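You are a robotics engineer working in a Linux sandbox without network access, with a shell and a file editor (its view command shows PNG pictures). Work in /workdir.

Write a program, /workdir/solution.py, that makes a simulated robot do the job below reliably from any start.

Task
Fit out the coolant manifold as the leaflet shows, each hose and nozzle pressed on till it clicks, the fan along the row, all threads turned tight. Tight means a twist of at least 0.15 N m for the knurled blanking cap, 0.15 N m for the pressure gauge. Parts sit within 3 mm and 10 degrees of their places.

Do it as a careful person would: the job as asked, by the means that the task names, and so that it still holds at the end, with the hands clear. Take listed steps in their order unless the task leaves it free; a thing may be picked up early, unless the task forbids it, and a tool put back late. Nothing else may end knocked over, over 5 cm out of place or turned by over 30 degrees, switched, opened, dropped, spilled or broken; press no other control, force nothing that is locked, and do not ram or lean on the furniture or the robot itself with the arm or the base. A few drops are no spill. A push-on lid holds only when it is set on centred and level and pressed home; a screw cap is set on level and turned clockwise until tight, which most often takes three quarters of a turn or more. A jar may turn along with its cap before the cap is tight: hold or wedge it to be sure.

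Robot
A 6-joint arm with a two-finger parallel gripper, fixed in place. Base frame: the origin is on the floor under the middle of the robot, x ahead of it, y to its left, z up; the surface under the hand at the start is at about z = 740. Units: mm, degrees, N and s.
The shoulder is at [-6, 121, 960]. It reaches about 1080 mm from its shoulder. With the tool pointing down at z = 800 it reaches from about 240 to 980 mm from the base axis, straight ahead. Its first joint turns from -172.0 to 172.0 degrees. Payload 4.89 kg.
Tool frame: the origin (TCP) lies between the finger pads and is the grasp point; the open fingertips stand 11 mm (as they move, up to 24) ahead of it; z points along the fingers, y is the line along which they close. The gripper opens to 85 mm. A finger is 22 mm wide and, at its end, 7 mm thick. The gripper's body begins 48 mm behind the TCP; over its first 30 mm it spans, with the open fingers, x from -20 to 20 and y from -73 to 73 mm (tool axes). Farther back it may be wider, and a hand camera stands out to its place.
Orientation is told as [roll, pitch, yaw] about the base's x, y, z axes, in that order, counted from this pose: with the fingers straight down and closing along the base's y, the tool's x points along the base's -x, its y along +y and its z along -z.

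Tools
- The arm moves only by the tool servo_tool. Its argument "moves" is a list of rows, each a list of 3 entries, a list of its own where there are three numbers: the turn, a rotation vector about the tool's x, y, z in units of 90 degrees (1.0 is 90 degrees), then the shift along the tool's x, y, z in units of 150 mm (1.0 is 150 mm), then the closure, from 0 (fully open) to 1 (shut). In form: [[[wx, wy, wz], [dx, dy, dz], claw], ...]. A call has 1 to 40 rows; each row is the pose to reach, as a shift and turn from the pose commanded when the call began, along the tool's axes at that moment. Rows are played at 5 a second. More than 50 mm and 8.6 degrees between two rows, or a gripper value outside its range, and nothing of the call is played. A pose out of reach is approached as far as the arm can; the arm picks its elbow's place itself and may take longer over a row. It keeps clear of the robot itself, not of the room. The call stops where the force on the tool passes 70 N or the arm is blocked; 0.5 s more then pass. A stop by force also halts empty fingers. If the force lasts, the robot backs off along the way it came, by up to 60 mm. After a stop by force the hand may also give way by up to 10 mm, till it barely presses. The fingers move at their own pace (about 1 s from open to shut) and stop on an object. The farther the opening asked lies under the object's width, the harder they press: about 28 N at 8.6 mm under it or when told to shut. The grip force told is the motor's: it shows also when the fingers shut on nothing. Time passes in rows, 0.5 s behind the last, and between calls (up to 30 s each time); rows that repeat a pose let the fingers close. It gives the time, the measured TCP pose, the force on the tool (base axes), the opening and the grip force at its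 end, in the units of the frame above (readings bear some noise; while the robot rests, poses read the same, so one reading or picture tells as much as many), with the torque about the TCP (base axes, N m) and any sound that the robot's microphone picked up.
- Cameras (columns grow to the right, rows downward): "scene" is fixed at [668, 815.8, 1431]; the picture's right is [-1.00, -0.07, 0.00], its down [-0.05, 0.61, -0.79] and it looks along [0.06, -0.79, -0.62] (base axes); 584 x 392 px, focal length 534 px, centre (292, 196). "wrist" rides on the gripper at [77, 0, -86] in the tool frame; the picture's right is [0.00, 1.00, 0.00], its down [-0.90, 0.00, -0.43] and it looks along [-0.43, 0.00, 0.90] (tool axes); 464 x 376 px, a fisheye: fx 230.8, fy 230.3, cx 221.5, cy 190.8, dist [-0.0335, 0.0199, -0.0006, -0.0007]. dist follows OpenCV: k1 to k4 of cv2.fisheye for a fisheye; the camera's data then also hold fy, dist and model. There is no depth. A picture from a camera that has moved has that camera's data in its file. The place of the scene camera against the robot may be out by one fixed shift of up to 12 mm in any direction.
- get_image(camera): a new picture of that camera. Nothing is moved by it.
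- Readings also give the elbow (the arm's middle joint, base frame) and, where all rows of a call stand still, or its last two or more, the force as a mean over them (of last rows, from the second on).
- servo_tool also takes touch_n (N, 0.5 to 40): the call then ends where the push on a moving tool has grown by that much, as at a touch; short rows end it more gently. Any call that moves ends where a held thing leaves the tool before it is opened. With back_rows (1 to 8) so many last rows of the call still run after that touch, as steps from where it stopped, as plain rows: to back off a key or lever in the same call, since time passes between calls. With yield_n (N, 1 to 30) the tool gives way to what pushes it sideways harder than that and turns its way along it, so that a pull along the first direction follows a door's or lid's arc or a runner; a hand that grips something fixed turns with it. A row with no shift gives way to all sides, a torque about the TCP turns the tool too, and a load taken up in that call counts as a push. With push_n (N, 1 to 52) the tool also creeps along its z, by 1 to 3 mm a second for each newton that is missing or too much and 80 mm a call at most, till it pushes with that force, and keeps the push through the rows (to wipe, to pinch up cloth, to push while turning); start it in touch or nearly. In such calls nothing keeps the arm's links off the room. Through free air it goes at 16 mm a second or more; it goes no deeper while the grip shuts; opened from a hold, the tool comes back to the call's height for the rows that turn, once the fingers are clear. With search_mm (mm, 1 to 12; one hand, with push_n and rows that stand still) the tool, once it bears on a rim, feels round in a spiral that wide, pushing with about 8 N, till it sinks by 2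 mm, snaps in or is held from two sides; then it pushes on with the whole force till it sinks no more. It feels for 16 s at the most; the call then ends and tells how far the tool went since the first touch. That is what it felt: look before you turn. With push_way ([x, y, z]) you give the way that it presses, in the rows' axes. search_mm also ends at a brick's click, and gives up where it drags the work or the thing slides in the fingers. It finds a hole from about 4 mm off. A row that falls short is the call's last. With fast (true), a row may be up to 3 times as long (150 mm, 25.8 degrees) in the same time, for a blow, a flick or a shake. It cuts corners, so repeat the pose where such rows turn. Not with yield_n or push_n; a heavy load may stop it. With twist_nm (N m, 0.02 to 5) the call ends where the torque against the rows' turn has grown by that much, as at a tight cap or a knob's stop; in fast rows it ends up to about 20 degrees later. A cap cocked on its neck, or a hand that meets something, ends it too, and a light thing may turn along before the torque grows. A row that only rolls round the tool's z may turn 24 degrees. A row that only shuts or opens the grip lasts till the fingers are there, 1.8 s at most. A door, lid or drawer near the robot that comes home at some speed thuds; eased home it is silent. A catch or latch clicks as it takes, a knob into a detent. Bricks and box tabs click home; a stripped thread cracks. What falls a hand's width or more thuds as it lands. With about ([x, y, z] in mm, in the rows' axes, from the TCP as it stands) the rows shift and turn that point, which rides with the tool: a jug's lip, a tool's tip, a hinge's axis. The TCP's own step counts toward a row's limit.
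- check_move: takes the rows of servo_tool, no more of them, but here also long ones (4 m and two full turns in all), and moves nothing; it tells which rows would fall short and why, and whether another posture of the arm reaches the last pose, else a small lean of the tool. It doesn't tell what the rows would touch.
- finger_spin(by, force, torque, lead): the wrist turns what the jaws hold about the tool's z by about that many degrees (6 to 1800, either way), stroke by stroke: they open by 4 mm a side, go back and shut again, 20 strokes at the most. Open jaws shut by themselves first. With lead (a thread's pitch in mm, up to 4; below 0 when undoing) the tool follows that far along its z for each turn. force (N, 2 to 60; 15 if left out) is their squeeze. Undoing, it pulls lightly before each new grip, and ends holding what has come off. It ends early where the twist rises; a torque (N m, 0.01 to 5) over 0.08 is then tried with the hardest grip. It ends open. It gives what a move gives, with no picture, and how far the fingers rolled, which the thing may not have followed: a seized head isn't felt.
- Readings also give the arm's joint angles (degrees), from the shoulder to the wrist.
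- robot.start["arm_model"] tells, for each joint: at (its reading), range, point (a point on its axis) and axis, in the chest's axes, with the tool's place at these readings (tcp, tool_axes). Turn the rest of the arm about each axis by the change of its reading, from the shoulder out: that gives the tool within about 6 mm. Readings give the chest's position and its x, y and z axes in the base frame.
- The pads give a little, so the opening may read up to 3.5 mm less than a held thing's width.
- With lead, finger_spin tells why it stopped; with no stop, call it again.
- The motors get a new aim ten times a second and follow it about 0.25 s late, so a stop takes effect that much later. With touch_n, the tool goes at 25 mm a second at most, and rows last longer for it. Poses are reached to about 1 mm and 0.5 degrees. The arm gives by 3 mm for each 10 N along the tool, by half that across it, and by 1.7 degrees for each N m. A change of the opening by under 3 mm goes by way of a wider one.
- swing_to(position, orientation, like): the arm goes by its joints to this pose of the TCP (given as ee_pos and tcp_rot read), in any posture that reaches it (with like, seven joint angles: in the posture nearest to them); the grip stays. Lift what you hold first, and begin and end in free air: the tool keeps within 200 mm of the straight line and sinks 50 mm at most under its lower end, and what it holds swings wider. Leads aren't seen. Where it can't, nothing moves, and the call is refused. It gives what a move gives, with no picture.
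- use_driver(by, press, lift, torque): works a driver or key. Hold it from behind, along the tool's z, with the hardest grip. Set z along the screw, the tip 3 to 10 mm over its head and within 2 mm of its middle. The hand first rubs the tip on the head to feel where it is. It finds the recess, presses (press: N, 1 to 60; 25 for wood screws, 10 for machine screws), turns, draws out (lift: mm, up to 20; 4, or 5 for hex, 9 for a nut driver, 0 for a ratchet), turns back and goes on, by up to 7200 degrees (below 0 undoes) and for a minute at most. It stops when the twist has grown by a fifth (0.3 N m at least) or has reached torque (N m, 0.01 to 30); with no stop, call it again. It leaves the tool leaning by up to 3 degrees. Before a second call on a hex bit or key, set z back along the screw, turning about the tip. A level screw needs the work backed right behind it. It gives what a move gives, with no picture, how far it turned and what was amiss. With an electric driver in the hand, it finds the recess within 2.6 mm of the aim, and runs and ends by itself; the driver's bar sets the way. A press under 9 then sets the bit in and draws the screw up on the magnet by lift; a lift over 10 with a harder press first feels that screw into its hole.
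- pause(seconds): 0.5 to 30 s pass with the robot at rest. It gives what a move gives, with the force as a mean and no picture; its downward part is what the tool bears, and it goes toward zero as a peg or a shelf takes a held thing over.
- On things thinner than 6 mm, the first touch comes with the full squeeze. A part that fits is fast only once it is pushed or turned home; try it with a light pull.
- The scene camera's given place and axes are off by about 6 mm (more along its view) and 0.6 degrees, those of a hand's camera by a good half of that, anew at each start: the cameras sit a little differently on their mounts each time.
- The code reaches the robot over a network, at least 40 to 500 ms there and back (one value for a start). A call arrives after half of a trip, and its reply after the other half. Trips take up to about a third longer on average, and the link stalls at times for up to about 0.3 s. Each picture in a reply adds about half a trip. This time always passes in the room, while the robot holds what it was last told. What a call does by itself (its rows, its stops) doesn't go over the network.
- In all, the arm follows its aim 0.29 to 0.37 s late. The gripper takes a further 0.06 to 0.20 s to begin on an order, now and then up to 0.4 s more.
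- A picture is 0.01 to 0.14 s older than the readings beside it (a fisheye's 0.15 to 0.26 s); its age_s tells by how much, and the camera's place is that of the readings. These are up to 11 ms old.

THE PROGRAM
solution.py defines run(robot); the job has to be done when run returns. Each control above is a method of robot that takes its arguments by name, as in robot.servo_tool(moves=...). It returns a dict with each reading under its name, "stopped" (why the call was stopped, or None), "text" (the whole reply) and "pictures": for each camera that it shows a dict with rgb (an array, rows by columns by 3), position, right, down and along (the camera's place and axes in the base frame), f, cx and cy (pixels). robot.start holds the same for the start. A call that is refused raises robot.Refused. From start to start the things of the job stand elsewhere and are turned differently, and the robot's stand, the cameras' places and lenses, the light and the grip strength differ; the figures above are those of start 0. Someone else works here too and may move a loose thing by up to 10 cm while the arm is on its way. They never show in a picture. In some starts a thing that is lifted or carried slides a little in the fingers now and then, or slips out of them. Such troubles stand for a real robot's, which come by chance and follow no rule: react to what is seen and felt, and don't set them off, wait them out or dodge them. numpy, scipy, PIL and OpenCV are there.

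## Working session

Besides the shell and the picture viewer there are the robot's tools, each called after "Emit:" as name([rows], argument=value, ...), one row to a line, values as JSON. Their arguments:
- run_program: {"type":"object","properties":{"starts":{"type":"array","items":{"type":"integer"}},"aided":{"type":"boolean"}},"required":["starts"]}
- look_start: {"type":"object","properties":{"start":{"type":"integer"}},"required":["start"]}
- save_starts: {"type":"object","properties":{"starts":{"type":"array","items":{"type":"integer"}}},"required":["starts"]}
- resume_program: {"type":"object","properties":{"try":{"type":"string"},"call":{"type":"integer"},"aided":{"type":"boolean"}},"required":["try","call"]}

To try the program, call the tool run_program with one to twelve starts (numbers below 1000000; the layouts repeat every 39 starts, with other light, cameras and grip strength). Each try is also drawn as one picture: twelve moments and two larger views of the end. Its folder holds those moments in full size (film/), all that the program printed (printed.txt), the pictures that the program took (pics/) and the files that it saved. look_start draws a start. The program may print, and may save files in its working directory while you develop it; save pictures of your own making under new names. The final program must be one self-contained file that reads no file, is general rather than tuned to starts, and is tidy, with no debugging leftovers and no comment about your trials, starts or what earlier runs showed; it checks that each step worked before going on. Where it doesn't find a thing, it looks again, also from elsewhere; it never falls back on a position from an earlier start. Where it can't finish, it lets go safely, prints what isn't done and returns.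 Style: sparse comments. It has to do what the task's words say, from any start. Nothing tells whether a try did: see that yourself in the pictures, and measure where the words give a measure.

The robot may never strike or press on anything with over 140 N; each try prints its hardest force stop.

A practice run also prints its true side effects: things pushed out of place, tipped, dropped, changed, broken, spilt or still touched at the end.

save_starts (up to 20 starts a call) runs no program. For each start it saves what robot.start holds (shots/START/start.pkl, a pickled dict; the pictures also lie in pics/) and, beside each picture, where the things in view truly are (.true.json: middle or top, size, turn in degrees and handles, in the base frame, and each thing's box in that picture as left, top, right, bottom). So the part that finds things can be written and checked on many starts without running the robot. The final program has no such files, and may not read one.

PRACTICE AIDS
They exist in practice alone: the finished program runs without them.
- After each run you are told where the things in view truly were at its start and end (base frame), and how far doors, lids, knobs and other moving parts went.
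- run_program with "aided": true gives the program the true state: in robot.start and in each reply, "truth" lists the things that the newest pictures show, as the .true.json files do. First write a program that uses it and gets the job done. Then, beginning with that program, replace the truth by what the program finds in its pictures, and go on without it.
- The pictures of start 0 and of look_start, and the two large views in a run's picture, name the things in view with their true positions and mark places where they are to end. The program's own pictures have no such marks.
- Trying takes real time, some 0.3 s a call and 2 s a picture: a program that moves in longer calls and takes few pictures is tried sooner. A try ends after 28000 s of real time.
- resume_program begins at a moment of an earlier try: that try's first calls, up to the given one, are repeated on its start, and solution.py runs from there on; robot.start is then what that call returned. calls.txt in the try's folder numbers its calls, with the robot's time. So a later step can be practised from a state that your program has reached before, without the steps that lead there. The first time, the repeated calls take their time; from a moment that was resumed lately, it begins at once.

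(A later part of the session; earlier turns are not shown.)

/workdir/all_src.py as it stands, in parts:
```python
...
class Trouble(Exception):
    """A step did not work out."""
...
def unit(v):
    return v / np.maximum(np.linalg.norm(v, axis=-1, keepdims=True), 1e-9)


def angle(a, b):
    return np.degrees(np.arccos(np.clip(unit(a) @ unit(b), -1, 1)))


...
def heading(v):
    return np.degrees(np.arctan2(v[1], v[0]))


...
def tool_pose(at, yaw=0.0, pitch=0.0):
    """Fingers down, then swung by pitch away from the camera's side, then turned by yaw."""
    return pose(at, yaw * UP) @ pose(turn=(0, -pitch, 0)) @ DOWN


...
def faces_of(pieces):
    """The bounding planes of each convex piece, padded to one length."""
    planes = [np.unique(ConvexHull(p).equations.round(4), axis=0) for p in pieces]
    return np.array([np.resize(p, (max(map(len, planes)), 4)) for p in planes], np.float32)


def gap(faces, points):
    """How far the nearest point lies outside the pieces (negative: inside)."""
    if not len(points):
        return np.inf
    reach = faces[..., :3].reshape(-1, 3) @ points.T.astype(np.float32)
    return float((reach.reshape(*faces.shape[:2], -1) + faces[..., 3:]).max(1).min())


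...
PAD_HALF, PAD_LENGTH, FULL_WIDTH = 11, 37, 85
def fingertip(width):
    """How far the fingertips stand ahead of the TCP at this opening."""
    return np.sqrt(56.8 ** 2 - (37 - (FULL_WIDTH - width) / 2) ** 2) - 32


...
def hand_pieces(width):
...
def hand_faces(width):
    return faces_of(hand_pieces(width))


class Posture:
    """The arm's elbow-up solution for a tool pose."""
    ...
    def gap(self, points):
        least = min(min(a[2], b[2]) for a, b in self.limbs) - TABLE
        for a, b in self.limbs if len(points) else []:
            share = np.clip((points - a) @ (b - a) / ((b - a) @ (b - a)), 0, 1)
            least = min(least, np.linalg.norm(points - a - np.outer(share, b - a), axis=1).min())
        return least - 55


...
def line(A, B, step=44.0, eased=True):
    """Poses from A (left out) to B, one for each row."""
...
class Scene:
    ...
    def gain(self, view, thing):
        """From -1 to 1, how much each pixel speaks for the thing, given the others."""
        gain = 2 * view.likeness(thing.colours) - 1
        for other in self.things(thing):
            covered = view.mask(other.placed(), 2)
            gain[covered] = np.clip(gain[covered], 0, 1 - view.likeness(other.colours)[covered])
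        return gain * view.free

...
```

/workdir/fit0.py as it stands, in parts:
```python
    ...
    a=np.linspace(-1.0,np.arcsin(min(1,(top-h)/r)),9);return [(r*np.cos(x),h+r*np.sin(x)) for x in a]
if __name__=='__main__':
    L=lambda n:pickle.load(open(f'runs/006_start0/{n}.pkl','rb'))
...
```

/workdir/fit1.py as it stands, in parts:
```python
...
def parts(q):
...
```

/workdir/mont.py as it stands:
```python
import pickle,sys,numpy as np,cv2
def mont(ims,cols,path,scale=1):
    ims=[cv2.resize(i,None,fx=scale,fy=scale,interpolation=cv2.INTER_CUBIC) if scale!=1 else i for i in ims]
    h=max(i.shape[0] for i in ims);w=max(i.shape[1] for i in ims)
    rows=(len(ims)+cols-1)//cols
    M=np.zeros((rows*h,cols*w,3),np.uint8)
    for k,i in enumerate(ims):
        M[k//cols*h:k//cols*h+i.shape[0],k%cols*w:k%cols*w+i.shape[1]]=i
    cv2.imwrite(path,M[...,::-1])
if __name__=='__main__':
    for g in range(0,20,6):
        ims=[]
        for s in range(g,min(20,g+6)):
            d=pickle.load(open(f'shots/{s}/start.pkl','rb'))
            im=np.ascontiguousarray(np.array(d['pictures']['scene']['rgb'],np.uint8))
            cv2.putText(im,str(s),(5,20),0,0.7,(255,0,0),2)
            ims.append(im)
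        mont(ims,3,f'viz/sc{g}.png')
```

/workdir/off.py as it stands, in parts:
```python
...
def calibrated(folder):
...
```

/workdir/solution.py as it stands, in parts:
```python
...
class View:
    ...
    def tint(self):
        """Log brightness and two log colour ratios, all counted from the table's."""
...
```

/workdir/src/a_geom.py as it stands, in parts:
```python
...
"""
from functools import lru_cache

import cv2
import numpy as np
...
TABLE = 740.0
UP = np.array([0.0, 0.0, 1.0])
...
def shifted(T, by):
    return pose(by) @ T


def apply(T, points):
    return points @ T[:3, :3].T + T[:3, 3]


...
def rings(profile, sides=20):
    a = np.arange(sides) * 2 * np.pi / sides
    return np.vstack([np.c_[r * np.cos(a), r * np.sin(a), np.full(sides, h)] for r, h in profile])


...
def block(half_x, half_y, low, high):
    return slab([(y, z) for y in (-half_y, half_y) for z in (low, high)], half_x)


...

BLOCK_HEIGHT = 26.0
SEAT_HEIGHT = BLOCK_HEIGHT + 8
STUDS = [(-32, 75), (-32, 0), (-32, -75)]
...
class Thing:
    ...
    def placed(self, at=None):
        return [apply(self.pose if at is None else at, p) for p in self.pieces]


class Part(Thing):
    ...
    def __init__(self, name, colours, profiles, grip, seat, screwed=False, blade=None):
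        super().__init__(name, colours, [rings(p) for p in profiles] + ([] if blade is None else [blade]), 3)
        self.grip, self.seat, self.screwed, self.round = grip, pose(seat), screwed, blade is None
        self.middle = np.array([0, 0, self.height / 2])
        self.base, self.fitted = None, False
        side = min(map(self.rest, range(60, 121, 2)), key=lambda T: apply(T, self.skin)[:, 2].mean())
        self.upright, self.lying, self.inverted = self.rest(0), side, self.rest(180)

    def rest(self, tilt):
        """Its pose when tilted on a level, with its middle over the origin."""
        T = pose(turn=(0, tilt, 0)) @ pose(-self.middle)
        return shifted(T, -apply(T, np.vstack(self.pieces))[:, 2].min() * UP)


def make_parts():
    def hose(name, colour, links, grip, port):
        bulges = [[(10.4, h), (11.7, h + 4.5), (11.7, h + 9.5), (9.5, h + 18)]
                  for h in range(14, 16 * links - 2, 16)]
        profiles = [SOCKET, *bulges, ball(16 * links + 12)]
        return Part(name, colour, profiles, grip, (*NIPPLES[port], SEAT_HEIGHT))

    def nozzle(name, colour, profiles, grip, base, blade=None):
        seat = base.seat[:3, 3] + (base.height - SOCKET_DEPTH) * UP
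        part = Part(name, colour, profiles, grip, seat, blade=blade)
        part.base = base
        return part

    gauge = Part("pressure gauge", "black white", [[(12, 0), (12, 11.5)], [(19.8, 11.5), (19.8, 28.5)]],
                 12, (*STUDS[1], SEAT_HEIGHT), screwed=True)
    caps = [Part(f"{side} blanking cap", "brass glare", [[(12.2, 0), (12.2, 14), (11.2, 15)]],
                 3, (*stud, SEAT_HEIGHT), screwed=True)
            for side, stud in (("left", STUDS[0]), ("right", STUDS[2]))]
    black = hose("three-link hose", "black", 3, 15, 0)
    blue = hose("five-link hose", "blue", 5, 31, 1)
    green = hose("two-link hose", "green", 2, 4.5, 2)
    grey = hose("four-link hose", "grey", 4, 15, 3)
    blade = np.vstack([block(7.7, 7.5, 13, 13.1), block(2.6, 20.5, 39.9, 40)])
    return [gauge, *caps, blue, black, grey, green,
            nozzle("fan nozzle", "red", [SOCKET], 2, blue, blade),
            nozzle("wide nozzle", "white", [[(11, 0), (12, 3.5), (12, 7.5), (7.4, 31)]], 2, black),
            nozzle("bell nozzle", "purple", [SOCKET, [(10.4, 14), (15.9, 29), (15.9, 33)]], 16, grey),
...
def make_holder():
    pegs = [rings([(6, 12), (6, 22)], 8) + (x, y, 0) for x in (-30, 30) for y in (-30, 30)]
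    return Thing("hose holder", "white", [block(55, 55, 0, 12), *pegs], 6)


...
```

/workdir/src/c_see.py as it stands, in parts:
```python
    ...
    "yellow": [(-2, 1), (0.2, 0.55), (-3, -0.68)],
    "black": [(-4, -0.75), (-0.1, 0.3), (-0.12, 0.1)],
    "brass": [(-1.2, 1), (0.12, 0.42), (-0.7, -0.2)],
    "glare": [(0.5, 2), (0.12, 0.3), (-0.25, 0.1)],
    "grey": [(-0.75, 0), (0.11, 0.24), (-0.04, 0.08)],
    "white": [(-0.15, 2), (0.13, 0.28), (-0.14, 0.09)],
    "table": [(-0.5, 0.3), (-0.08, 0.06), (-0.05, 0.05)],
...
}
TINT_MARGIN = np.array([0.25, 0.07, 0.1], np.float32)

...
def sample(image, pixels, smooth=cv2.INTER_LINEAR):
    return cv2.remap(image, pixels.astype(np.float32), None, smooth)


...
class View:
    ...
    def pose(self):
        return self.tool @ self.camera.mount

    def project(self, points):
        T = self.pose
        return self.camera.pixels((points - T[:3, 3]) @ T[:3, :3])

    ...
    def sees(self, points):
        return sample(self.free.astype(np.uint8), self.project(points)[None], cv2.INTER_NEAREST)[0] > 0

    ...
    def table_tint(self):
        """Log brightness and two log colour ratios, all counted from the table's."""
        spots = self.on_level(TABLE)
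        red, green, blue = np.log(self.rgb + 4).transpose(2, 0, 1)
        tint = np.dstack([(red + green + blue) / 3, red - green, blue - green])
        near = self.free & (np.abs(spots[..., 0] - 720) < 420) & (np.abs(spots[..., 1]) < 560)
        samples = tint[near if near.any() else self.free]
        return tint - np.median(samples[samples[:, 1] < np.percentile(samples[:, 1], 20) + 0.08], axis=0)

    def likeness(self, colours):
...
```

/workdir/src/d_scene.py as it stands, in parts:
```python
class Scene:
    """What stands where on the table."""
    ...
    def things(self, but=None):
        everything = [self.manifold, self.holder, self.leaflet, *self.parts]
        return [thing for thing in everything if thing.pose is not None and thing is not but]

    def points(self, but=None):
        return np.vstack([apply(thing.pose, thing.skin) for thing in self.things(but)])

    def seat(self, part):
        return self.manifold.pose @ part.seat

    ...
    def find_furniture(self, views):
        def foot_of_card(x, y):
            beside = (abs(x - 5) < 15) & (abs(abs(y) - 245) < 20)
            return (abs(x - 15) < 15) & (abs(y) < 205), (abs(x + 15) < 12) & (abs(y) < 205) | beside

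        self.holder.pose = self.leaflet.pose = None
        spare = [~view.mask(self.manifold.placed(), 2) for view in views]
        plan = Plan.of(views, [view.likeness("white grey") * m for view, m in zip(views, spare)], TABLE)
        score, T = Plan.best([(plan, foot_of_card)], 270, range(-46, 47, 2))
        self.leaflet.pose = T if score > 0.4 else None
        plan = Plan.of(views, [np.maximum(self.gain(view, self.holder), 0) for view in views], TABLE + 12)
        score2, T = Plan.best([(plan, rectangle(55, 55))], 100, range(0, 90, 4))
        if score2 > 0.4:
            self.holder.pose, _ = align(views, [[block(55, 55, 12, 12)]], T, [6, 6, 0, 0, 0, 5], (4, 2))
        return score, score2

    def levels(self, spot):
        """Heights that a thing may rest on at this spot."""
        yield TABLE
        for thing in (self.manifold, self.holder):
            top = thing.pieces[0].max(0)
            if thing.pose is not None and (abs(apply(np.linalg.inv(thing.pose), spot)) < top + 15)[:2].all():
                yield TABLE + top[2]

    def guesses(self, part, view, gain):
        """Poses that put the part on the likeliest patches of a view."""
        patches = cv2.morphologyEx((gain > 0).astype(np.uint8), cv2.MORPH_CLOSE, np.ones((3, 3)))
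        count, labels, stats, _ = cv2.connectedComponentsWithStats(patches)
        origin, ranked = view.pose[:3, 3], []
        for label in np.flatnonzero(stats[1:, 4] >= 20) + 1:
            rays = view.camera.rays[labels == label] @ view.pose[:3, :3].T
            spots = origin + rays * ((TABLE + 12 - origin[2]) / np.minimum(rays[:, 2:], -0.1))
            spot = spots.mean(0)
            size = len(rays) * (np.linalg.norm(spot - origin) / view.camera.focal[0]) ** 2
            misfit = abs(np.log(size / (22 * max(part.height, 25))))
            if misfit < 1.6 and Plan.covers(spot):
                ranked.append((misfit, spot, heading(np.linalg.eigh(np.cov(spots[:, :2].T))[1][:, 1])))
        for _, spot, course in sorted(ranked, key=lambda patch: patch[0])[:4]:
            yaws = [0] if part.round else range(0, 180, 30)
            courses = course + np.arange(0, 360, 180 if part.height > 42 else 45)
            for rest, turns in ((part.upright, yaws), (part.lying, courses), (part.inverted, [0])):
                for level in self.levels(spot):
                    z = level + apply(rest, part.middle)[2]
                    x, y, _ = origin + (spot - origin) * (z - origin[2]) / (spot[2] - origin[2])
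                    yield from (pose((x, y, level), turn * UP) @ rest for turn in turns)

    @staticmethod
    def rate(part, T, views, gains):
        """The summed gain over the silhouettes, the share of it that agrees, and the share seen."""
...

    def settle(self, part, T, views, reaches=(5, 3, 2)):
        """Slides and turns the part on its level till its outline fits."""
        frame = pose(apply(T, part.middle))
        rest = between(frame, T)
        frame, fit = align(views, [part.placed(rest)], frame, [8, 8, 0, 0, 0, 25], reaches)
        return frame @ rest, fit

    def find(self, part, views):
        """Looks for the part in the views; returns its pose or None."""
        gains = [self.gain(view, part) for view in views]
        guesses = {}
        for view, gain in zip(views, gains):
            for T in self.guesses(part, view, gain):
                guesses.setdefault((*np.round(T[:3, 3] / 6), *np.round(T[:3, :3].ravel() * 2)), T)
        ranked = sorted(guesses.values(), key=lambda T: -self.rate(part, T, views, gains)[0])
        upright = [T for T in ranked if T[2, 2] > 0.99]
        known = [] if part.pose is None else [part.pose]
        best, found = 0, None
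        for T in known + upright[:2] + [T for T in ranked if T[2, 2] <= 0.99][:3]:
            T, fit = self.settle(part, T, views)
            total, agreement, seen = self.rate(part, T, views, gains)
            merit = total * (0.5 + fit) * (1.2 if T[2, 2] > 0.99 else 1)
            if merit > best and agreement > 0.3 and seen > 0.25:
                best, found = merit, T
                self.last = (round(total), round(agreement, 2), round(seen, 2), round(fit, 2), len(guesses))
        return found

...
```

View /workdir/viz/f_8.png

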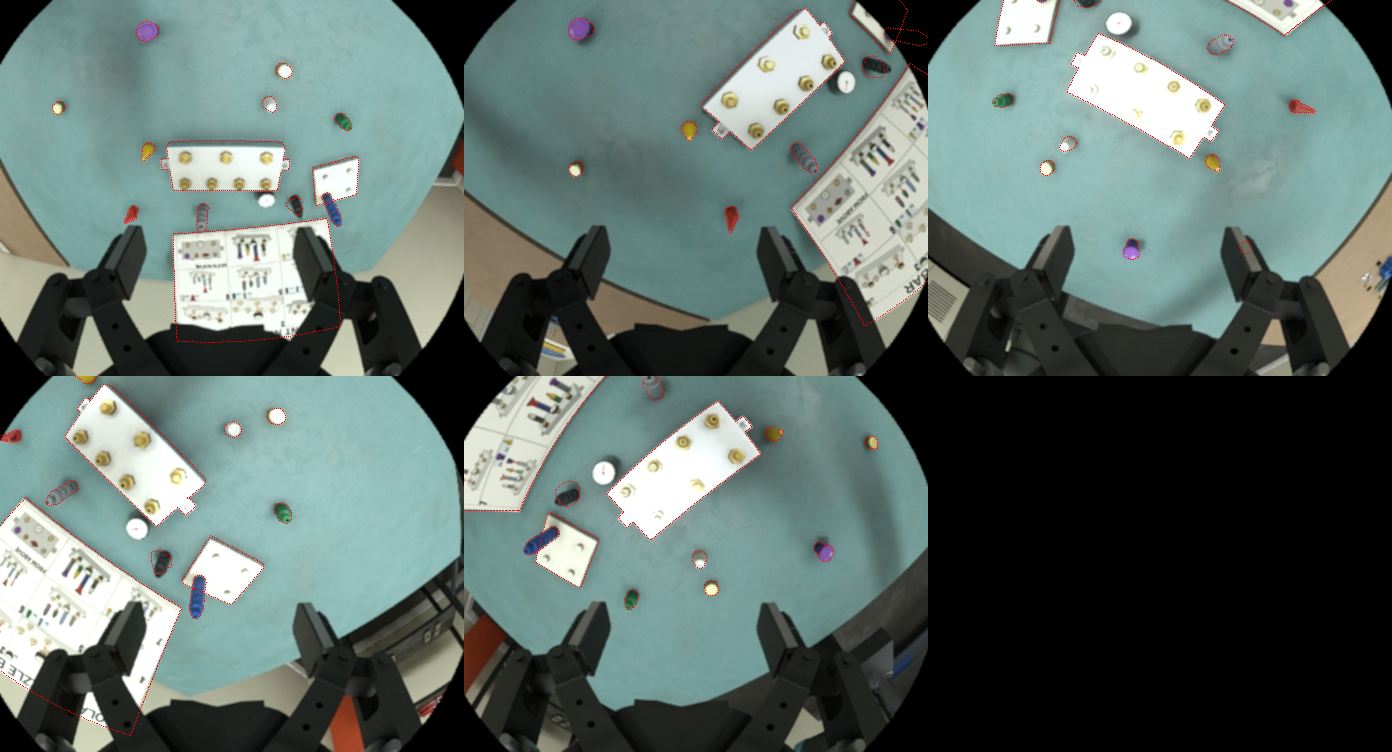

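```bash
cd /workdir; python - <<'E'
s=open('src/a_geom.py').read()
s=s.replace('''        self.base, self.fitted = None, False
''','''        self.base, self.dial, self.fitted = None, None, False
''')
s=s.replace('''        self.upright, self.lying, self.inverted = self.rest(0), side, self.rest(180)
''','''        self.upright, self.lying, self.inverted = self.rest(0), side, self.rest(180)
        self.stands_on_head = self.height < 35

    def contour(self, T):
        """The pieces whose outline shows best at this pose."""
        return [apply(T, self.dial)] if self.dial is not None and T[2, 2] > 0.7 else self.placed(T)
''')
s=s.replace('''    caps = [Part''','''    gauge.dial = rings([(18.2, 29)], 24)
    caps = [Part''').replace('(19.8, 28.5)]]','(19.8, 29)]]')
open('src/a_geom.py','w').write(s)
s=open('src/c_see.py').read()
s=s.replace('''        return tint - np.median(samples[samples[:, 1] < np.percentile(samples[:, 1], 20) + 0.08], axis=0)
''','''        tint -= np.median(samples[samples[:, 1] < np.percentile(samples[:, 1], 20) + 0.08], axis=0)
        tint[(self.rgb.max(2) > 245) & (self.rgb.min(2) > 220)] = 0.7, 0.2, 0
        return tint
''')
open('src/c_see.py','w').write(s)
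s=open('src/d_scene.py').read()
i=s.index('    def levels('); j=s.index('    def guesses(')
s=s[:i]+'''    def bears(self, spot):
        """Whether a thing can rest with its foot at this spot."""
        for thing in (self.manifold, self.holder):
            if thing.pose is not None:
                beyond = abs(apply(np.linalg.inv(thing.pose), spot)) - thing.pieces[0].max(0)
                if beyond[:2].max() < 0:
                    return abs(beyond[2]) < 1
        return spot[2] == TABLE

'''+s[j:]
s=s.replace('''            for rest, turns in ((part.upright, yaws), (part.lying, courses), (part.inverted, [0])):
                for level in self.levels(spot):
                    z = level + apply(rest, part.middle)[2]
                    x, y, _ = origin + (spot - origin) * (z - origin[2]) / (spot[2] - origin[2])
                    yield from (pose((x, y, level), turn * UP) @ rest for turn in turns)
''','''            rests = [(part.upright, yaws), (part.lying, courses), (part.inverted, [0] * part.stands_on_head)]
            for (rest, turns), level in product(rests, (TABLE, TABLE + PLATE_HEIGHT, TABLE + BLOCK_HEIGHT)):
                z = level + apply(rest, part.middle)[2]
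                x, y, _ = origin + (spot - origin) * (z - origin[2]) / (spot[2] - origin[2])
                if self.bears(np.array([x, y, level])):
                    yield from (pose((x, y, level), turn * UP) @ rest for turn in turns)
''')
s=s.replace("[part.placed(rest)], frame","[part.contour(rest)], frame")
s=s.replace('''        ranked = sorted(guesses.values(), key=lambda T: -self.rate(part, T, views, gains)[0])
''','''
        def worth(T):
            return self.rate(part, T, views, gains)[0]

        ranked = sorted(guesses.values(), key=worth, reverse=True)
''')
s=s.replace('''            T, fit = self.settle(part, T, views)
''','''            for step in np.eye(3)[[0, 1, 0, 1]] * [[6], [6], [3], [3]]:
                T = max(T, shifted(T, step), shifted(T, -step), key=worth)
            T, fit = self.settle(part, T, views)
''').replace("reaches=(5, 3, 2)","reaches=(4, 2.5, 2)").replace("TABLE + 12)\n        score2","TABLE + PLATE_HEIGHT)\n        score2").replace("block(55, 55, 12, 12)","block(55, 55, PLATE_HEIGHT, PLATE_HEIGHT)")
open('src/d_scene.py','w').write(s)
s=open('src/a_geom.py').read()
s=s.replace("BLOCK_HEIGHT = 26.0\n","BLOCK_HEIGHT, PLATE_HEIGHT = 26.0, 12.0\n").replace("from functools import lru_cache\n","from functools import lru_cache\nfrom itertools import product\n").replace("block(55, 55, 0, 12)","block(55, 55, 0, PLATE_HEIGHT)")
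open('src/a_geom.py','w').write(s)
E
python t.py 'runs/01[01]_start*' 2>&1 | sed 's/np.float32//g;s/np.float64//g'
cat > t2.py <<'E'
from off import *
ims=[]
for f in sorted(glob.glob('runs/01[01]_start*')):
    L, cam, V, M = calibrated(f)
    sc = Scene(); sc.manifold.pose = M; sc.find_furniture(V[1:6])
    H = sc.holder.pose
    X,Y = np.meshgrid(np.arange(-70,70,.7),np.arange(-70,70,.7))
    pts = apply(H, np.dstack([X,Y,X*0+20]))
    v = max(V[1:], key=lambda v: v.sees(pts[::10,::10].reshape(-1,3)).mean()*1000-np.linalg.norm((v.pose[:3,3]-H[:3,3])[:2]))
    im = sample(v.rgb, v.project(pts)).astype(np.uint8).copy()
    for x in(-30,30):
        for y in (-30,30): cv2.circle(im,(int((x+70)/.7),int((y+70)/.7)),9,(255,0,0),1)
    ims.append(im)
mont(ims,8,'viz/h.png',1)
E
python t2.py
```

```text
Traceback (most recent call last):
  File "/workdir/t.py", line 9, in <module>
    sc.find_parts(sc.parts, views)
    ~~~~~~~~~~~~~^^^^^^^^^^^^^^^^^
  File "all_src.py", line 749, in find_parts
    part.pose = self.find(part, views)
                ~~~~~~~~~^^^^^^^^^^^^^
  File "all_src.py", line 723, in find
    for T in self.guesses(part, view, gain):
             ~~~~~~~~~~~~^^^^^^^^^^^^^^^^^^
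  File "all_src.py", line 692, in guesses
    rests = [(part.upright, yaws), (part.lying, courses), (part.inverted, [0] * part.stands_on_head)]
                                                                          ~~~~^~~~~~~~~~~~~~~~~~~~~
TypeError: can't multiply sequence by non-int of type 'numpy.bool'
```

View /workdir/viz/h.png

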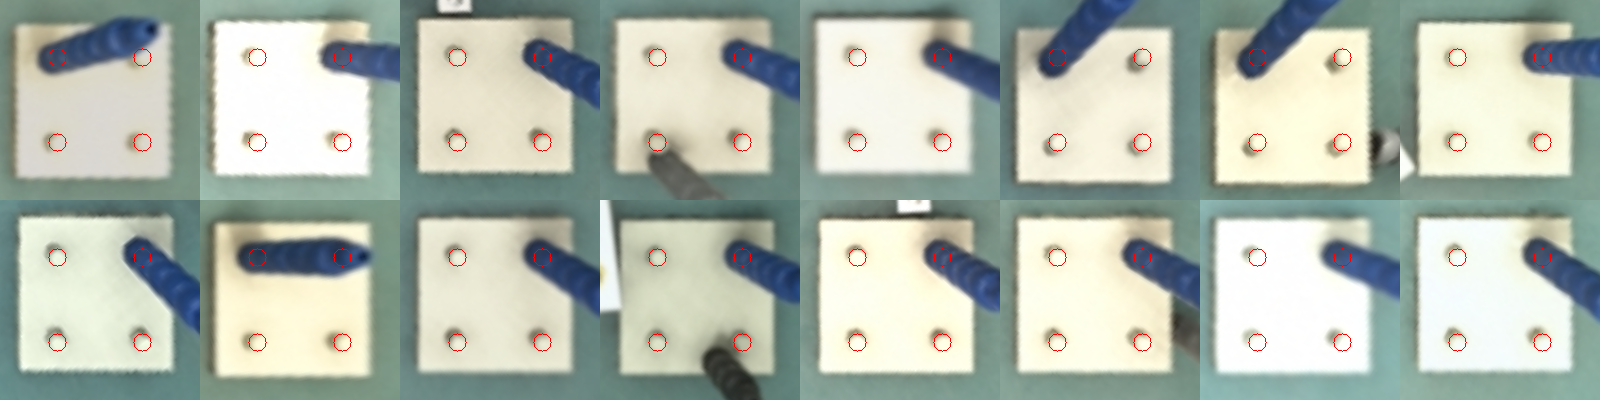

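```bash
cd /workdir; python - <<'E'
s=open('src/d_scene.py').read()
s=s.replace('''            rests = [(part.upright, yaws), (part.lying, courses), (part.inverted, [0] * part.stands_on_head)]
''','''            rests = [(part.upright, yaws), (part.lying, courses), (part.inverted, [0] if part.height < 35 else [])]
''')
open('src/d_scene.py','w').write(s)
s=open('src/a_geom.py').read()
s=s.replace("        self.stands_on_head = self.height < 35\n","")
open('src/a_geom.py','w').write(s)
E
python t.py 'runs/01[01]_start*' 2>&1 | sed 's/np.float32//g;s/np.float64//g'
```

```text
_start0 1.79 [0.97 0.78] 7s leaf [3. 2.] 1; fan -1
_start1 1.74 [0.97 0.92] 7s leaf [3. 4.] -1; fan -0
start20 1.67 [0.98 0.88] 8s leaf [ 6. 10.] 0; fan 0
_start4 1.75 [0.98 0.86] 7s leaf [2. 3.] 0; fan -1
start10 1.71 [0.98 0.92] 7s leaf [ 2. -3.] 0; three-link hose [ 5.7 -4.3  0. ] tilt 0 (308, (0.35), (0.89), (0.46), 27); fan 0; fine nozzle [ 0.6 -1.4  0. ] tilt 0 (282, (0.76), (0.75), (0.97), 6)
_start2 1.75 [0.97 0.87] 7s leaf [3. 7.] -1; fan -0
start21 1.81 [0.99 0.83] 7s leaf [2. 4.] 0; fan -0; fine nozzle [ 0.4 -2.2  0. ] tilt 0 (302, (0.88), (0.96), (0.97), 8)
start22 1.71 [0.96 0.92] 7s leaf [ 2. -1.] 1; fan nozzle [ 0.9 -1.3  0. ] tilt 0 (311, (0.88), (0.98), (1.0), 25); fan 0
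start28 1.69 [0.98 0.84] 7s leaf [ 8. 13.] 0; fan -0; wide nozzle [ 0.3 -2.2  0.5] tilt 0 (361, (0.95), (0.92), (0.87), 155)
_start3 1.76 [0.99 0.85] 7s leaf [2. 2.] 0; three-link hose [-0.  -0.6  0. ] tilt 0 (430, (0.46), (0.66), (0.71), 17); fan -0; wide nozzle [ 0.3 -1.5  0.5] tilt 0 (547, (0.95), (0.95), (0.87), 140)
start36 1.69 [0.94 0.88] 7s leaf [1. 6.] 0; fan -0; wide nozzle [ 0.9 -2.4  0.5] tilt 0 (360, (0.96), (0.98), (0.92), 161)
_start5 1.69 [0.98 0.83] 7s leaf [ 1. -7.] 0; fan -1
_start6 1.79 [0.98 0.85] 7s leaf [1. 8.] 0; fan -1
_start7 1.76 [0.97 0.88] 7s leaf [2. 2.] 1; fan 1
_start8 1.78 [0.96 0.92] 8s leaf [2. 0.] -1; pressure gauge [28.5 76.7  0.5] tilt 180 (453, (0.31), (0.95), (0.39), 173); three-link hose MISSING; four-link hose [-1.3  0.4  0. ] tilt 0 (1437, (0.92), (0.91), (0.92), 54); fan -1
_start9 1.67 [0.97 0.88] 8s leaf [4. 2.] -1; fan -1
```

```bash
cd /workdir; cat > t2.py <<'E'
from off import *
ims=[]
for f,k,at in (('runs/011_start8',0,(918,99,754)),('runs/011_start10',4,(647,33,770)),('runs/011_start3',4,(876,232,770))):
    L, cam, V, M = calibrated(f)
    sc = Scene(); sc.manifold.pose = M; sc.find_furniture(V[1:6])
    p=sc.parts[k]
    a=[];b=[]
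    for v in V[1:6]:
        g=sc.gain(v,p); c=v.project(np.array(at,float)); 
        cr=lambda im: cv2.getRectSubPix(im,(50,50),tuple(c.tolist()))
        a.append(cr(v.rgb.astype(np.uint8))); b.append(cr(np.dstack([(g*127+127).astype(np.uint8)]*3)))
        x,y=c.astype(int)
        if 3<y<370 and 3<x<460: print(v.rgb[y,x],v.tint[y,x].round(2), v.tint[y-3:y+4,x-3:x+4,0].mean().round(2))
    ims+=a+b
mont(ims,10,'viz/h.png',3)
E
python t2.py
```

```text
[221. 228. 226.] [0.37 0.22 0.02] 0.05
[229. 236. 230.] [0.68 0.23 0.  ] 0.49
[246. 243. 241.] [0.7 0.2 0. ] 0.63
[255. 255. 254.] [0.7 0.2 0. ] 0.7
[255. 254. 255.] [0.7 0.2 0. ] 0.65
[73. 71. 68.] [-0.74  0.22  0.01] -0.58
[57. 56. 52.] [-0.83  0.21 -0.02] -0.93
[100.  96.  92.] [-0.47  0.23  0.01] -0.54
[51. 51. 49.] [-1.    0.19  0.01] -1.01
[37. 36. 30.] [-1.29  0.22 -0.04] -1.13
[40. 39. 33.] [-1.09  0.23 -0.02] -1.0
[57. 55. 47.] [-0.82  0.23 -0.02] -0.6
[54. 53. 47.] [-0.88  0.21  0.01] -1.02
[81. 79. 68.] [-0.55  0.21 -0.02] -0.6
```

View /workdir/viz/h.png

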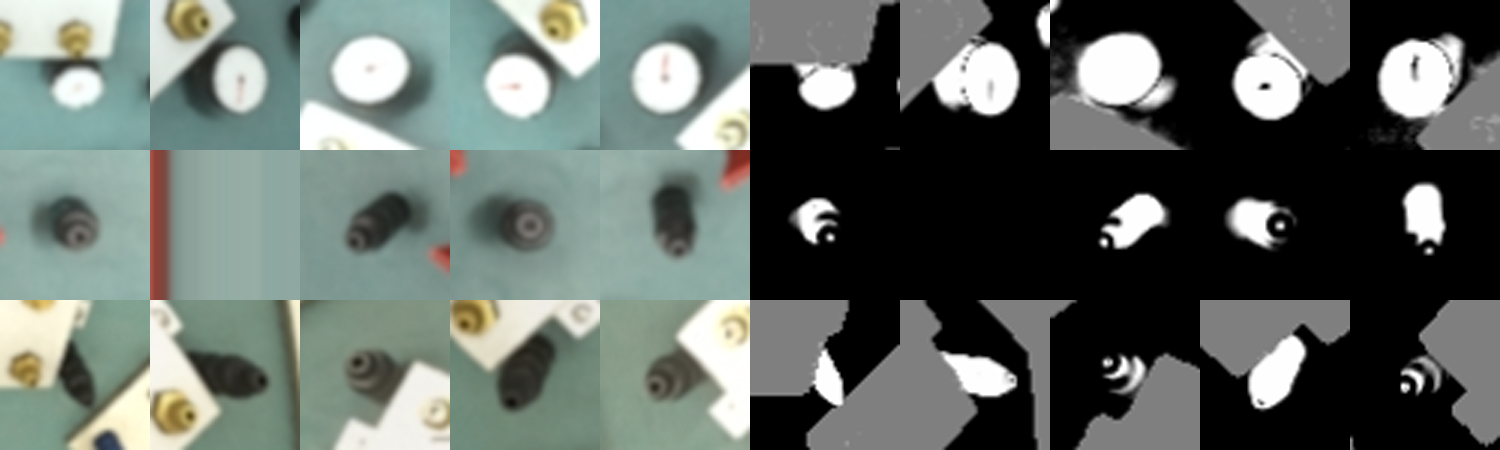

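```bash
cd /workdir; python - <<'E'
s=open('src/d_scene.py').read()
s=s.replace("np.log(size / (22 * max(part.height, 25)))","np.log(size / part.shadow)").replace("patch[0])[:4]","patch[0])[:5]")
open('src/d_scene.py','w').write(s)
s=open('src/a_geom.py').read()
s=s.replace("        self.base, self.dial","        self.shadow = ConvexHull(self.skin).area / 4\n        self.base, self.dial")
open('src/a_geom.py','w').write(s)
s=open('src/c_see.py').read()
s=s.replace('"black": [(-4, -0.75), (-0.1, 0.3)','"black": [(-4, -0.75), (0.08, 0.3)').replace("np.array([0.25, 0.07, 0.1]","np.array([0.5, 0.07, 0.1]").replace('"glare": [(0.5, 2)','"glare": [(0.65, 2)').replace('"grey": [(-0.75, 0)','"grey": [(-0.65, -0.1)').replace('"white": [(-0.15, 2)','"white": [(-0.05, 2)')
open('src/c_see.py','w').write(s)
E
python t.py 'runs/01[01]_start*' 2>&1 | sed 's/np.float32//g;s/np.float64//g'
```

```text
_start0 1.79 [0.97 0.78] 8s leaf [3. 2.] 1; fan -1
_start1 1.74 [0.97 0.92] 8s leaf [3. 1.] -1; three-link hose [ 0.  -0.1  0. ] tilt 0 (292, (0.35), (0.79), (0.95), 31); fan -0
start20 1.7 [0.98 0.87] 8s leaf [ 6. 10.] 0; three-link hose [0.1 0.5 0. ] tilt 0 (360, (0.57), (0.64), (1.0), 42); fan 0
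_start4 1.76 [0.98 0.86] 8s leaf [2. 3.] 0; three-link hose MISSING; fan -1
start10 1.72 [0.98 0.92] 8s leaf [ 2. -3.] 0; three-link hose [-0.   0.1  0. ] tilt 0 (269, (0.4), (0.67), (0.9), 29); fan 0; fine nozzle [ 0.6 -1.4  0. ] tilt 0 (282, (0.76), (0.75), (0.97), 6)
_start2 1.75 [0.97 0.87] 8s leaf [3. 7.] -1; fan -0
start21 1.81 [0.99 0.84] 8s leaf [2. 4.] 0; three-link hose [-0.  -0.1  0. ] tilt 0 (345, (0.45), (0.78), (1.04), 16); fan -0; fine nozzle [ 0.4 -2.2  0. ] tilt 0 (302, (0.88), (0.96), (0.97), 8)
start22 1.71 [0.96 0.92] 8s leaf [ 2. -1.] 1; three-link hose [-0.3 -0.3  0. ] tilt 0 (284, (0.47), (0.62), (1.0), 21); fan nozzle [ 0.9 -1.3  0. ] tilt 0 (311, (0.88), (0.98), (1.0), 25); fan 0
start28 1.7 [0.98 0.83] 8s leaf [ 8. 13.] 0; fan -0; wide nozzle [ 0.3 -2.2  0.5] tilt 0 (355, (0.96), (0.9), (0.87), 186)
_start3 1.77 [0.99 0.85] 7s leaf [2. 2.] 0; fan -0; wide nozzle [ 0.3 -1.4  0.5] tilt 0 (530, (0.95), (0.9), (0.79), 172)
start36 1.69 [0.94 0.88] 8s leaf [1. 6.] 0; three-link hose [-0.1 -0.3  0. ] tilt 0 (308, (0.34), (0.79), (0.98), 33); fan -0; wide nozzle [ 0.9 -2.4  0.5] tilt 0 (355, (0.96), (0.96), (0.92), 220)
_start5 1.69 [0.98 0.83] 8s leaf [ 1. -7.] 0; fan -1
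_start6 1.79 [0.98 0.85] 8s leaf [1. 8.] 0; three-link hose [-0.2  0.2  0. ] tilt 0 (299, (0.53), (0.64), (0.97), 41); fan -1
_start7 1.76 [0.97 0.88] 8s leaf [2. 2.] 1; fan 1
_start8 1.78 [0.96 0.91] 8s leaf [2. 0.] -1; four-link hose [-1.3  0.4  0. ] tilt 0 (1376, (0.91), (0.88), (0.92), 65); fan -1
_start9 1.68 [0.97 0.88] 8s leaf [4. 2.] -1; three-link hose [ 0.1 -0.3  0. ] tilt 0 (266, (0.44), (0.67), (0.99), 31); fan -1
```

```bash
cd /workdir; python - <<'E'
s=open('src/a_geom.py').read()
s=s.replace('hose("three-link hose", "black"','hose("three-link hose", "black gloss"').replace('"black white"','"black gloss white"')
open('src/a_geom.py','w').write(s)
s=open('src/c_see.py').read()
s=s.replace('"black": [(-4, -0.75), (0.08, 0.3), (-0.12, 0.1)],','"black": [(-4, -1), (-0.15, 0.3), (-0.12, 0.1)],\n    "gloss": [(-2, -0.7), (0.12, 0.3), (-0.1, 0.08)],')
open('src/c_see.py','w').write(s)
E
python t.py 'runs/01[01]_start*' 2>&1 | sed 's/np.float32//g;s/np.float64//g'
```

```text
_start0 1.79 [0.97 0.78] 8s leaf [3. 2.] 1; fan -1
_start1 1.74 [0.97 0.92] 7s leaf [3. 1.] -1; fan -0
start20 1.7 [0.98 0.87] 8s leaf [ 6. 10.] 0; fan 0
_start4 1.76 [0.98 0.86] 7s leaf [2. 3.] 0; fan -1
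start10 1.72 [0.98 0.92] 8s leaf [ 2. -3.] 0; fan 0; fine nozzle [ 0.6 -1.4  0. ] tilt 0 (282, (0.76), (0.75), (0.97), 6)
_start2 1.75 [0.97 0.87] 9s leaf [3. 7.] -1; fan -0
start21 1.81 [0.99 0.84] 8s leaf [2. 4.] 0; fan -0; fine nozzle [ 0.4 -2.2  0. ] tilt 0 (302, (0.88), (0.96), (0.97), 8)
start22 1.71 [0.96 0.92] 9s leaf [ 2. -1.] 1; fan nozzle [ 0.9 -1.3  0. ] tilt 0 (311, (0.88), (0.98), (1.0), 25); fan 0
start28 1.7 [0.98 0.83] 8s leaf [ 8. 13.] 0; fan -0; wide nozzle [ 0.3 -2.2  0.5] tilt 0 (355, (0.96), (0.9), (0.87), 186)
_start3 1.77 [0.99 0.85] 8s leaf [2. 2.] 0; fan -0; wide nozzle [ 0.3 -1.4  0.5] tilt 0 (530, (0.95), (0.9), (0.79), 172)
start36 1.69 [0.94 0.88] 8s leaf [1. 6.] 0; fan -0; wide nozzle [ 0.9 -2.4  0.5] tilt 0 (355, (0.96), (0.96), (0.92), 220)
_start5 1.69 [0.98 0.83] 7s leaf [ 1. -7.] 0; fan -1
_start6 1.79 [0.98 0.85] 8s leaf [1. 8.] 0; fan -1
_start7 1.76 [0.97 0.88] 9s leaf [2. 2.] 1; fan 1
_start8 1.78 [0.96 0.91] 9s leaf [2. 0.] -1; four-link hose [-1.3  0.4  0. ] tilt 0 (1376, (0.91), (0.88), (0.92), 65); fan -1
_start9 1.68 [0.97 0.88] 8s leaf [4. 2.] -1; fan -1
```

```bash
cd /workdir; cat > src/e_plan.py <<'E'
# ---------------------------------------------------------------- planning

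def backed(T, by):
    return T @ pose((0, 0, -by))


def tilt(T):
    return angle(T[:3, 2], -UP)


def lowest(T, pieces):
    return apply(T, np.vstack(pieces))[:, 2].min()


def clearance(T, width, points, load=()):
    """The least gap between the points and the arm, the hand or the load (points in the tool's frame)."""
    posture = Posture(T)
    if not posture.possible:
        return -np.inf
    local = apply(np.linalg.inv(T), points)
    near = (np.abs(local - (10, 0, -60)) < (115, 105, 175)).all(1)
    gaps = [posture.gap(points[::7]), gap(hand_faces(width), local[near]),
            lowest(T, hand_pieces(width)[10:]) - TABLE]
    return min(gaps + [gap(faces, local[near]) for faces in load])


class Grasp:
    """Fingers across the part's axis, spun about it and slanted from it; tool is in the part's frame."""

    def __init__(self, part, spin, slant, rests):
        side = np.sin(np.radians(slant))
        tips = pose(turn=spin * UP) @ tool_pose((10 * side, 0, part.grip + 9 * abs(side)), 0, slant)
        self.part, self.spin, self.slant = part, spin, slant
        across = apply(np.linalg.inv(tips), part.skin)[:, 1]
        self.opening = int(2 * np.abs(across).max() + 13)
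        self.tool = backed(tips, fingertip(self.opening - 13))
        for rest in rests:
            short = lowest(rest, part.pieces) + 1.8 - lowest(rest @ self.tool, hand_pieces(self.opening - 13))
            self.tool = shifted(self.tool, max(short, 0) * rest[2, :3])

    def hover(self, at):
        """The tool drawn back till the fingertips are well over the part."""
        T = at @ self.tool
        top = apply(at, self.part.skin)[:, 2].max()
        return backed(T, (top + 25 - lowest(T, hand_pieces(self.opening))) / -T[2, 2])

    def room(self, at, points, enough=12):
        """The least clearance on the way in to the part at this pose."""
        T = at @ self.tool
        if tilt(T) > 57 or abs(T[2, 1]) > 0.2 or not Posture(shifted(T, 20 * UP)).possible:
            return -np.inf
        above = points[points[:, 2] > lowest(at, self.part.pieces) + 0.7]
        for step in [T] + line(T, self.hover(at), 15, eased=False):
            enough = min(enough, clearance(step, self.opening, above))
            if enough < 0:
                break
        return enough


class Planner:
    LEAST_ROOM = 3

    def __init__(self, scene):
        self.scene = scene

    def grasp_from_above(self, part, points=None):
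        """The roomiest grasp along an upright part's axis, or None."""
        if part.pose[2, 2] < 0.99:
            return None
        points = self.scene.points(part) if points is None else points

        def merit(grasp):
            room = grasp.room(part.pose, points)
            return room - abs(Posture(part.pose @ grasp.tool).roll + 60) / 100 if room > self.LEAST_ROOM else -99

        best = max((Grasp(part, spin, 0, []) for spin in (range(0, 360, 10) if part.round else (90, 270))), key=merit)
        return best if merit(best) > -99 else None

    def seating(self, grasp):
        """The part's pose on its seat that leaves the hand most room."""
        part, points = grasp.part, self.scene.points(grasp.part)
        seats = [self.scene.seat(part) @ pose(turn=turn * UP) for turn in range(0, 360, 10 if part.round else 180)]
        return max(seats, key=lambda T: grasp.room(T, points, 15) - abs(Posture(T @ grasp.tool).roll + 90) / 100)

    def free_spots(self, part):
        points = self.scene.points(part)

        def merit(spot):
            return (min(np.linalg.norm(points[:, :2] - spot[:2], axis=1).min(), 120)
                    - np.linalg.norm(spot - part.pose[:3, 3]) / 20)

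        spots = np.array(list(product(range(520, 781, 40), range(-360, 361, 40), [TABLE])))
        return sorted(spots, key=merit, reverse=True)[:12:3]

    def restaging(self, part):
        """A grasp and a free place that leave the part upright, or else lying so that it can be stood up."""
        points = self.scene.points(part)
        spots = self.free_spots(part)
        for rest, slants in ((part.upright, (0, 15, 25, 35, 45, 55)), (part.lying, (90, 70, 110, 125, 135))):
            options = []
            for spin, slant, sign in product(range(0, 360, 15), slants, (1, -1)):
                grasp = Grasp(part, spin, sign * slant, [part.pose, rest])
                room = grasp.room(part.pose, points) if abs((rest @ grasp.tool)[2, 1]) < 0.1 else -1
                if room > self.LEAST_ROOM:
                    steepest = max(tilt(part.pose @ grasp.tool), tilt(rest @ grasp.tool))
                    options.append((room - steepest / 8 - grasp.opening / 3, grasp))
            for _, grasp in sorted(options, key=lambda option: -option[0])[:6]:
                for spot in spots:
                    start = heading(spot) + 180 if rest is part.lying else heading(part.pose[:3, 0])
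                    for turn in (30, -30, 0) if rest is part.lying else sorted(range(-180, 180, 20), key=abs):
                        place = pose(spot, (start + turn) * UP) @ rest
                        if grasp.room(place, points) > 10:
                            return grasp, place
        return None

    def route(self, A, B, width, part=None, hold=None):
        """Corners of a clear way: back along the fingers, across over the loose things, in along the fingers."""
        points = self.scene.points(part)
        load = [faces_of(part.placed(hold))] if part else []
        carried = hand_pieces(width) + (part.placed(hold) if part else [])
        needed = min(20, clearance(A, width, points, load) - 2, clearance(B, width, points, load) - 2)

        def raised(T, level):
            T = backed(T, max(level - lowest(T, carried), 0) / max(-T[2, 2], 0.5))
            inward = unit((Posture.SHOULDER - T[:3, 3]) * (1, 1, 0))
            return next((shifted(T, d * inward) for d in range(0, 200, 5) if Posture(shifted(T, d * inward)).in_reach), T)

        def clear(corners):
            steps = (T for a, b in zip(corners, corners[1:]) for T in line(a, b, 14, eased=False))
            return all(clearance(T, width, points, load) > needed for T in steps)

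        track = np.linspace(A[:2, 3], B[:2, 3], 12)
        tops = [apply(p.pose, p.skin)[:, 2].max() for p in self.scene.loose(part)
                if np.linalg.norm(track - p.pose[:2, 3], axis=1).min() < 170]
        floor = max(tops, default=TABLE + 30) + 15 if np.linalg.norm(track[0] - track[-1]) > 30 else TABLE
        for detour in (False, True):
            for level in np.arange(floor, 1060, 25):
                a, b = raised(A, level), raised(B, level)
                via = tool_pose((560, (a[1, 3] + b[1, 3]) / 2, max(a[2, 3], b[2, 3])))
                corners = [A, a, via, b, B] if detour else [A, a, b, B]
                if clear(corners):
                    return corners
        raise Trouble("no clear way for the arm")

    def viewpoints(self, spot, distance, mount, count=3):
        """Clear tool poses that aim the hand camera at the spot from several sides."""
        points, found = self.scene.points(), []
        for turn in (0, 110, -110, 50, -50, 25, -25):
            for pitch in (0, 20, 35):
                T = tool_pose((0, 0, 0), heading(spot) + turn, pitch)
                T = shifted(T, spot - apply(T @ mount, distance * UP))
                if clearance(T, FULL_WIDTH, points) > 30 and lowest(T, hand_pieces(FULL_WIDTH)) > TABLE + 60:
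                    found.append((turn, T))
                    break
        return [T for _, T in sorted(found[:count], key=lambda f: f[0])]


E
python - <<'E'
s=open('src/d_scene.py').read()
s=s.replace('''    def points(self, but=None):
        return np.vstack([apply(thing.pose, thing.skin) for thing in self.things(but)])
''','''    def loose(self, but=None):
        return [part for part in self.parts if part in self.things(but) and not part.fitted]

    def points(self, but=None):
        return np.vstack([np.zeros((0, 3))] + [apply(thing.pose, thing.skin) for thing in self.things(but)])
''')
open('src/d_scene.py','w').write(s)
E
cat > t3.py <<'E'
from off import *
import json
def scene_of(n):
    T=[]
    for f in glob.glob(f'shots/{n}/pics/*.true.json'):
        j=json.load(open(f)); j=j if isinstance(j,list) else j['things']
        for t in j:
            if not any(o['name']==t['name'] and np.linalg.norm(np.subtract(o['centre'],t['centre']))<5 for o in T): T.append(t)
    return T
if __name__=='__main__':
    print(sorted(t['name'] for t in scene_of(3)))
    print([ (n,len(scene_of(n))) for n in range(39)])
E
python t3.py; ls shots/3 shots/3/pics; cat coarse.py | head -40
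```

```text
['bell nozzle', 'fan nozzle', 'fine nozzle', 'five-link hose', 'four-link hose', 'knurled blanking cap', 'knurled blanking cap', 'pressure gauge', 'three-link hose', 'two-link hose', 'wide nozzle']
[(0, 12), (1, 11), (2, 12), (3, 11), (4, 12), (5, 11), (6, 12), (7, 11), (8, 11), (9, 12), (10, 11), (11, 11), (12, 11), (13, 11), (14, 11), (15, 11), (16, 11), (17, 11), (18, 11), (19, 11), (20, 11), (21, 11), (22, 11), (23, 11), (24, 11), (25, 11), (26, 11), (27, 11), (28, 11), (29, 11), (30, 11), (31, 11), (32, 12), (33, 12), (34, 11), (35, 12), (36, 11), (37, 12), (38, 11)]
shots/3:
pics
start.pkl

shots/3/pics:
000_scene.json
000_scene.png
000_scene.true.json
000_wrist.json
000_wrist.png
000_wrist.true.json
def ortho(c,z,x0,y0,nx,ny,res):
    X,Y=np.meshgrid(x0+res*np.arange(nx),y0+res*np.arange(ny))
    u,v=project(c,np.stack([X,Y,np.full_like(X,z)],-1).astype(float))
    im=cv2.remap(np.array(c['rgb'],np.uint8),u.astype('f4'),v.astype('f4'),cv2.INTER_LINEAR)
    h,w=np.shape(c['rgb'])[:2]
    return im,(u>=0)&(v>=0)&(u<w-1)&(v<h-1)
PORTS=[(-32,75),(-32,0),(-32,-75),(30,81),(30,27),(30,-27),(30,-81)]
def coarse(c):
    res=3;x0,y0=450,-550
    im,ok=ortho(c,768,x0,y0,230,367,res)
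    L=np.log(im+4.);t=np.median(L[ok],0);D=L-t
    c1=D[...,0]-D[...,1];c2=D[...,2]-D[...,1]
    fg=(np.clip((c1-.1)/.1,-1,1)*ok).astype('f4');brass=(np.clip((c1-c2-.45)/.3,0,1)*ok).astype('f4')
    g=np.arange(-46,47)*res;X,Y=np.meshgrid(g,g);best=(-9,)
    for a in range(-180,180,4):
        cs,sn=np.cos(np.radians(a)),np.sin(np.radians(a));x=cs*X+sn*Y;y=-sn*X+cs*Y
        d=np.maximum(abs(x)-51,abs(y)-109);A=(d<0)/(d<0).sum()-((d>3)&(d<15))/((d>3)&(d<15)).sum()
        P=sum(np.hypot(x-px,y-py)<11 for px,py in PORTS)>0;B=P/P.sum()-((d<0)&~P)/((d<0)&~P).sum()
        S=cv2.filter2D(fg,-1,A.astype('f4'))*.5+cv2.filter2D(brass,-1,B.astype('f4'))
        j,i=np.unravel_index(S.argmax(),S.shape)
        if S[j,i]>best[0]:best=(S[j,i],x0+i*res,y0+j*res,a)
    return best
```

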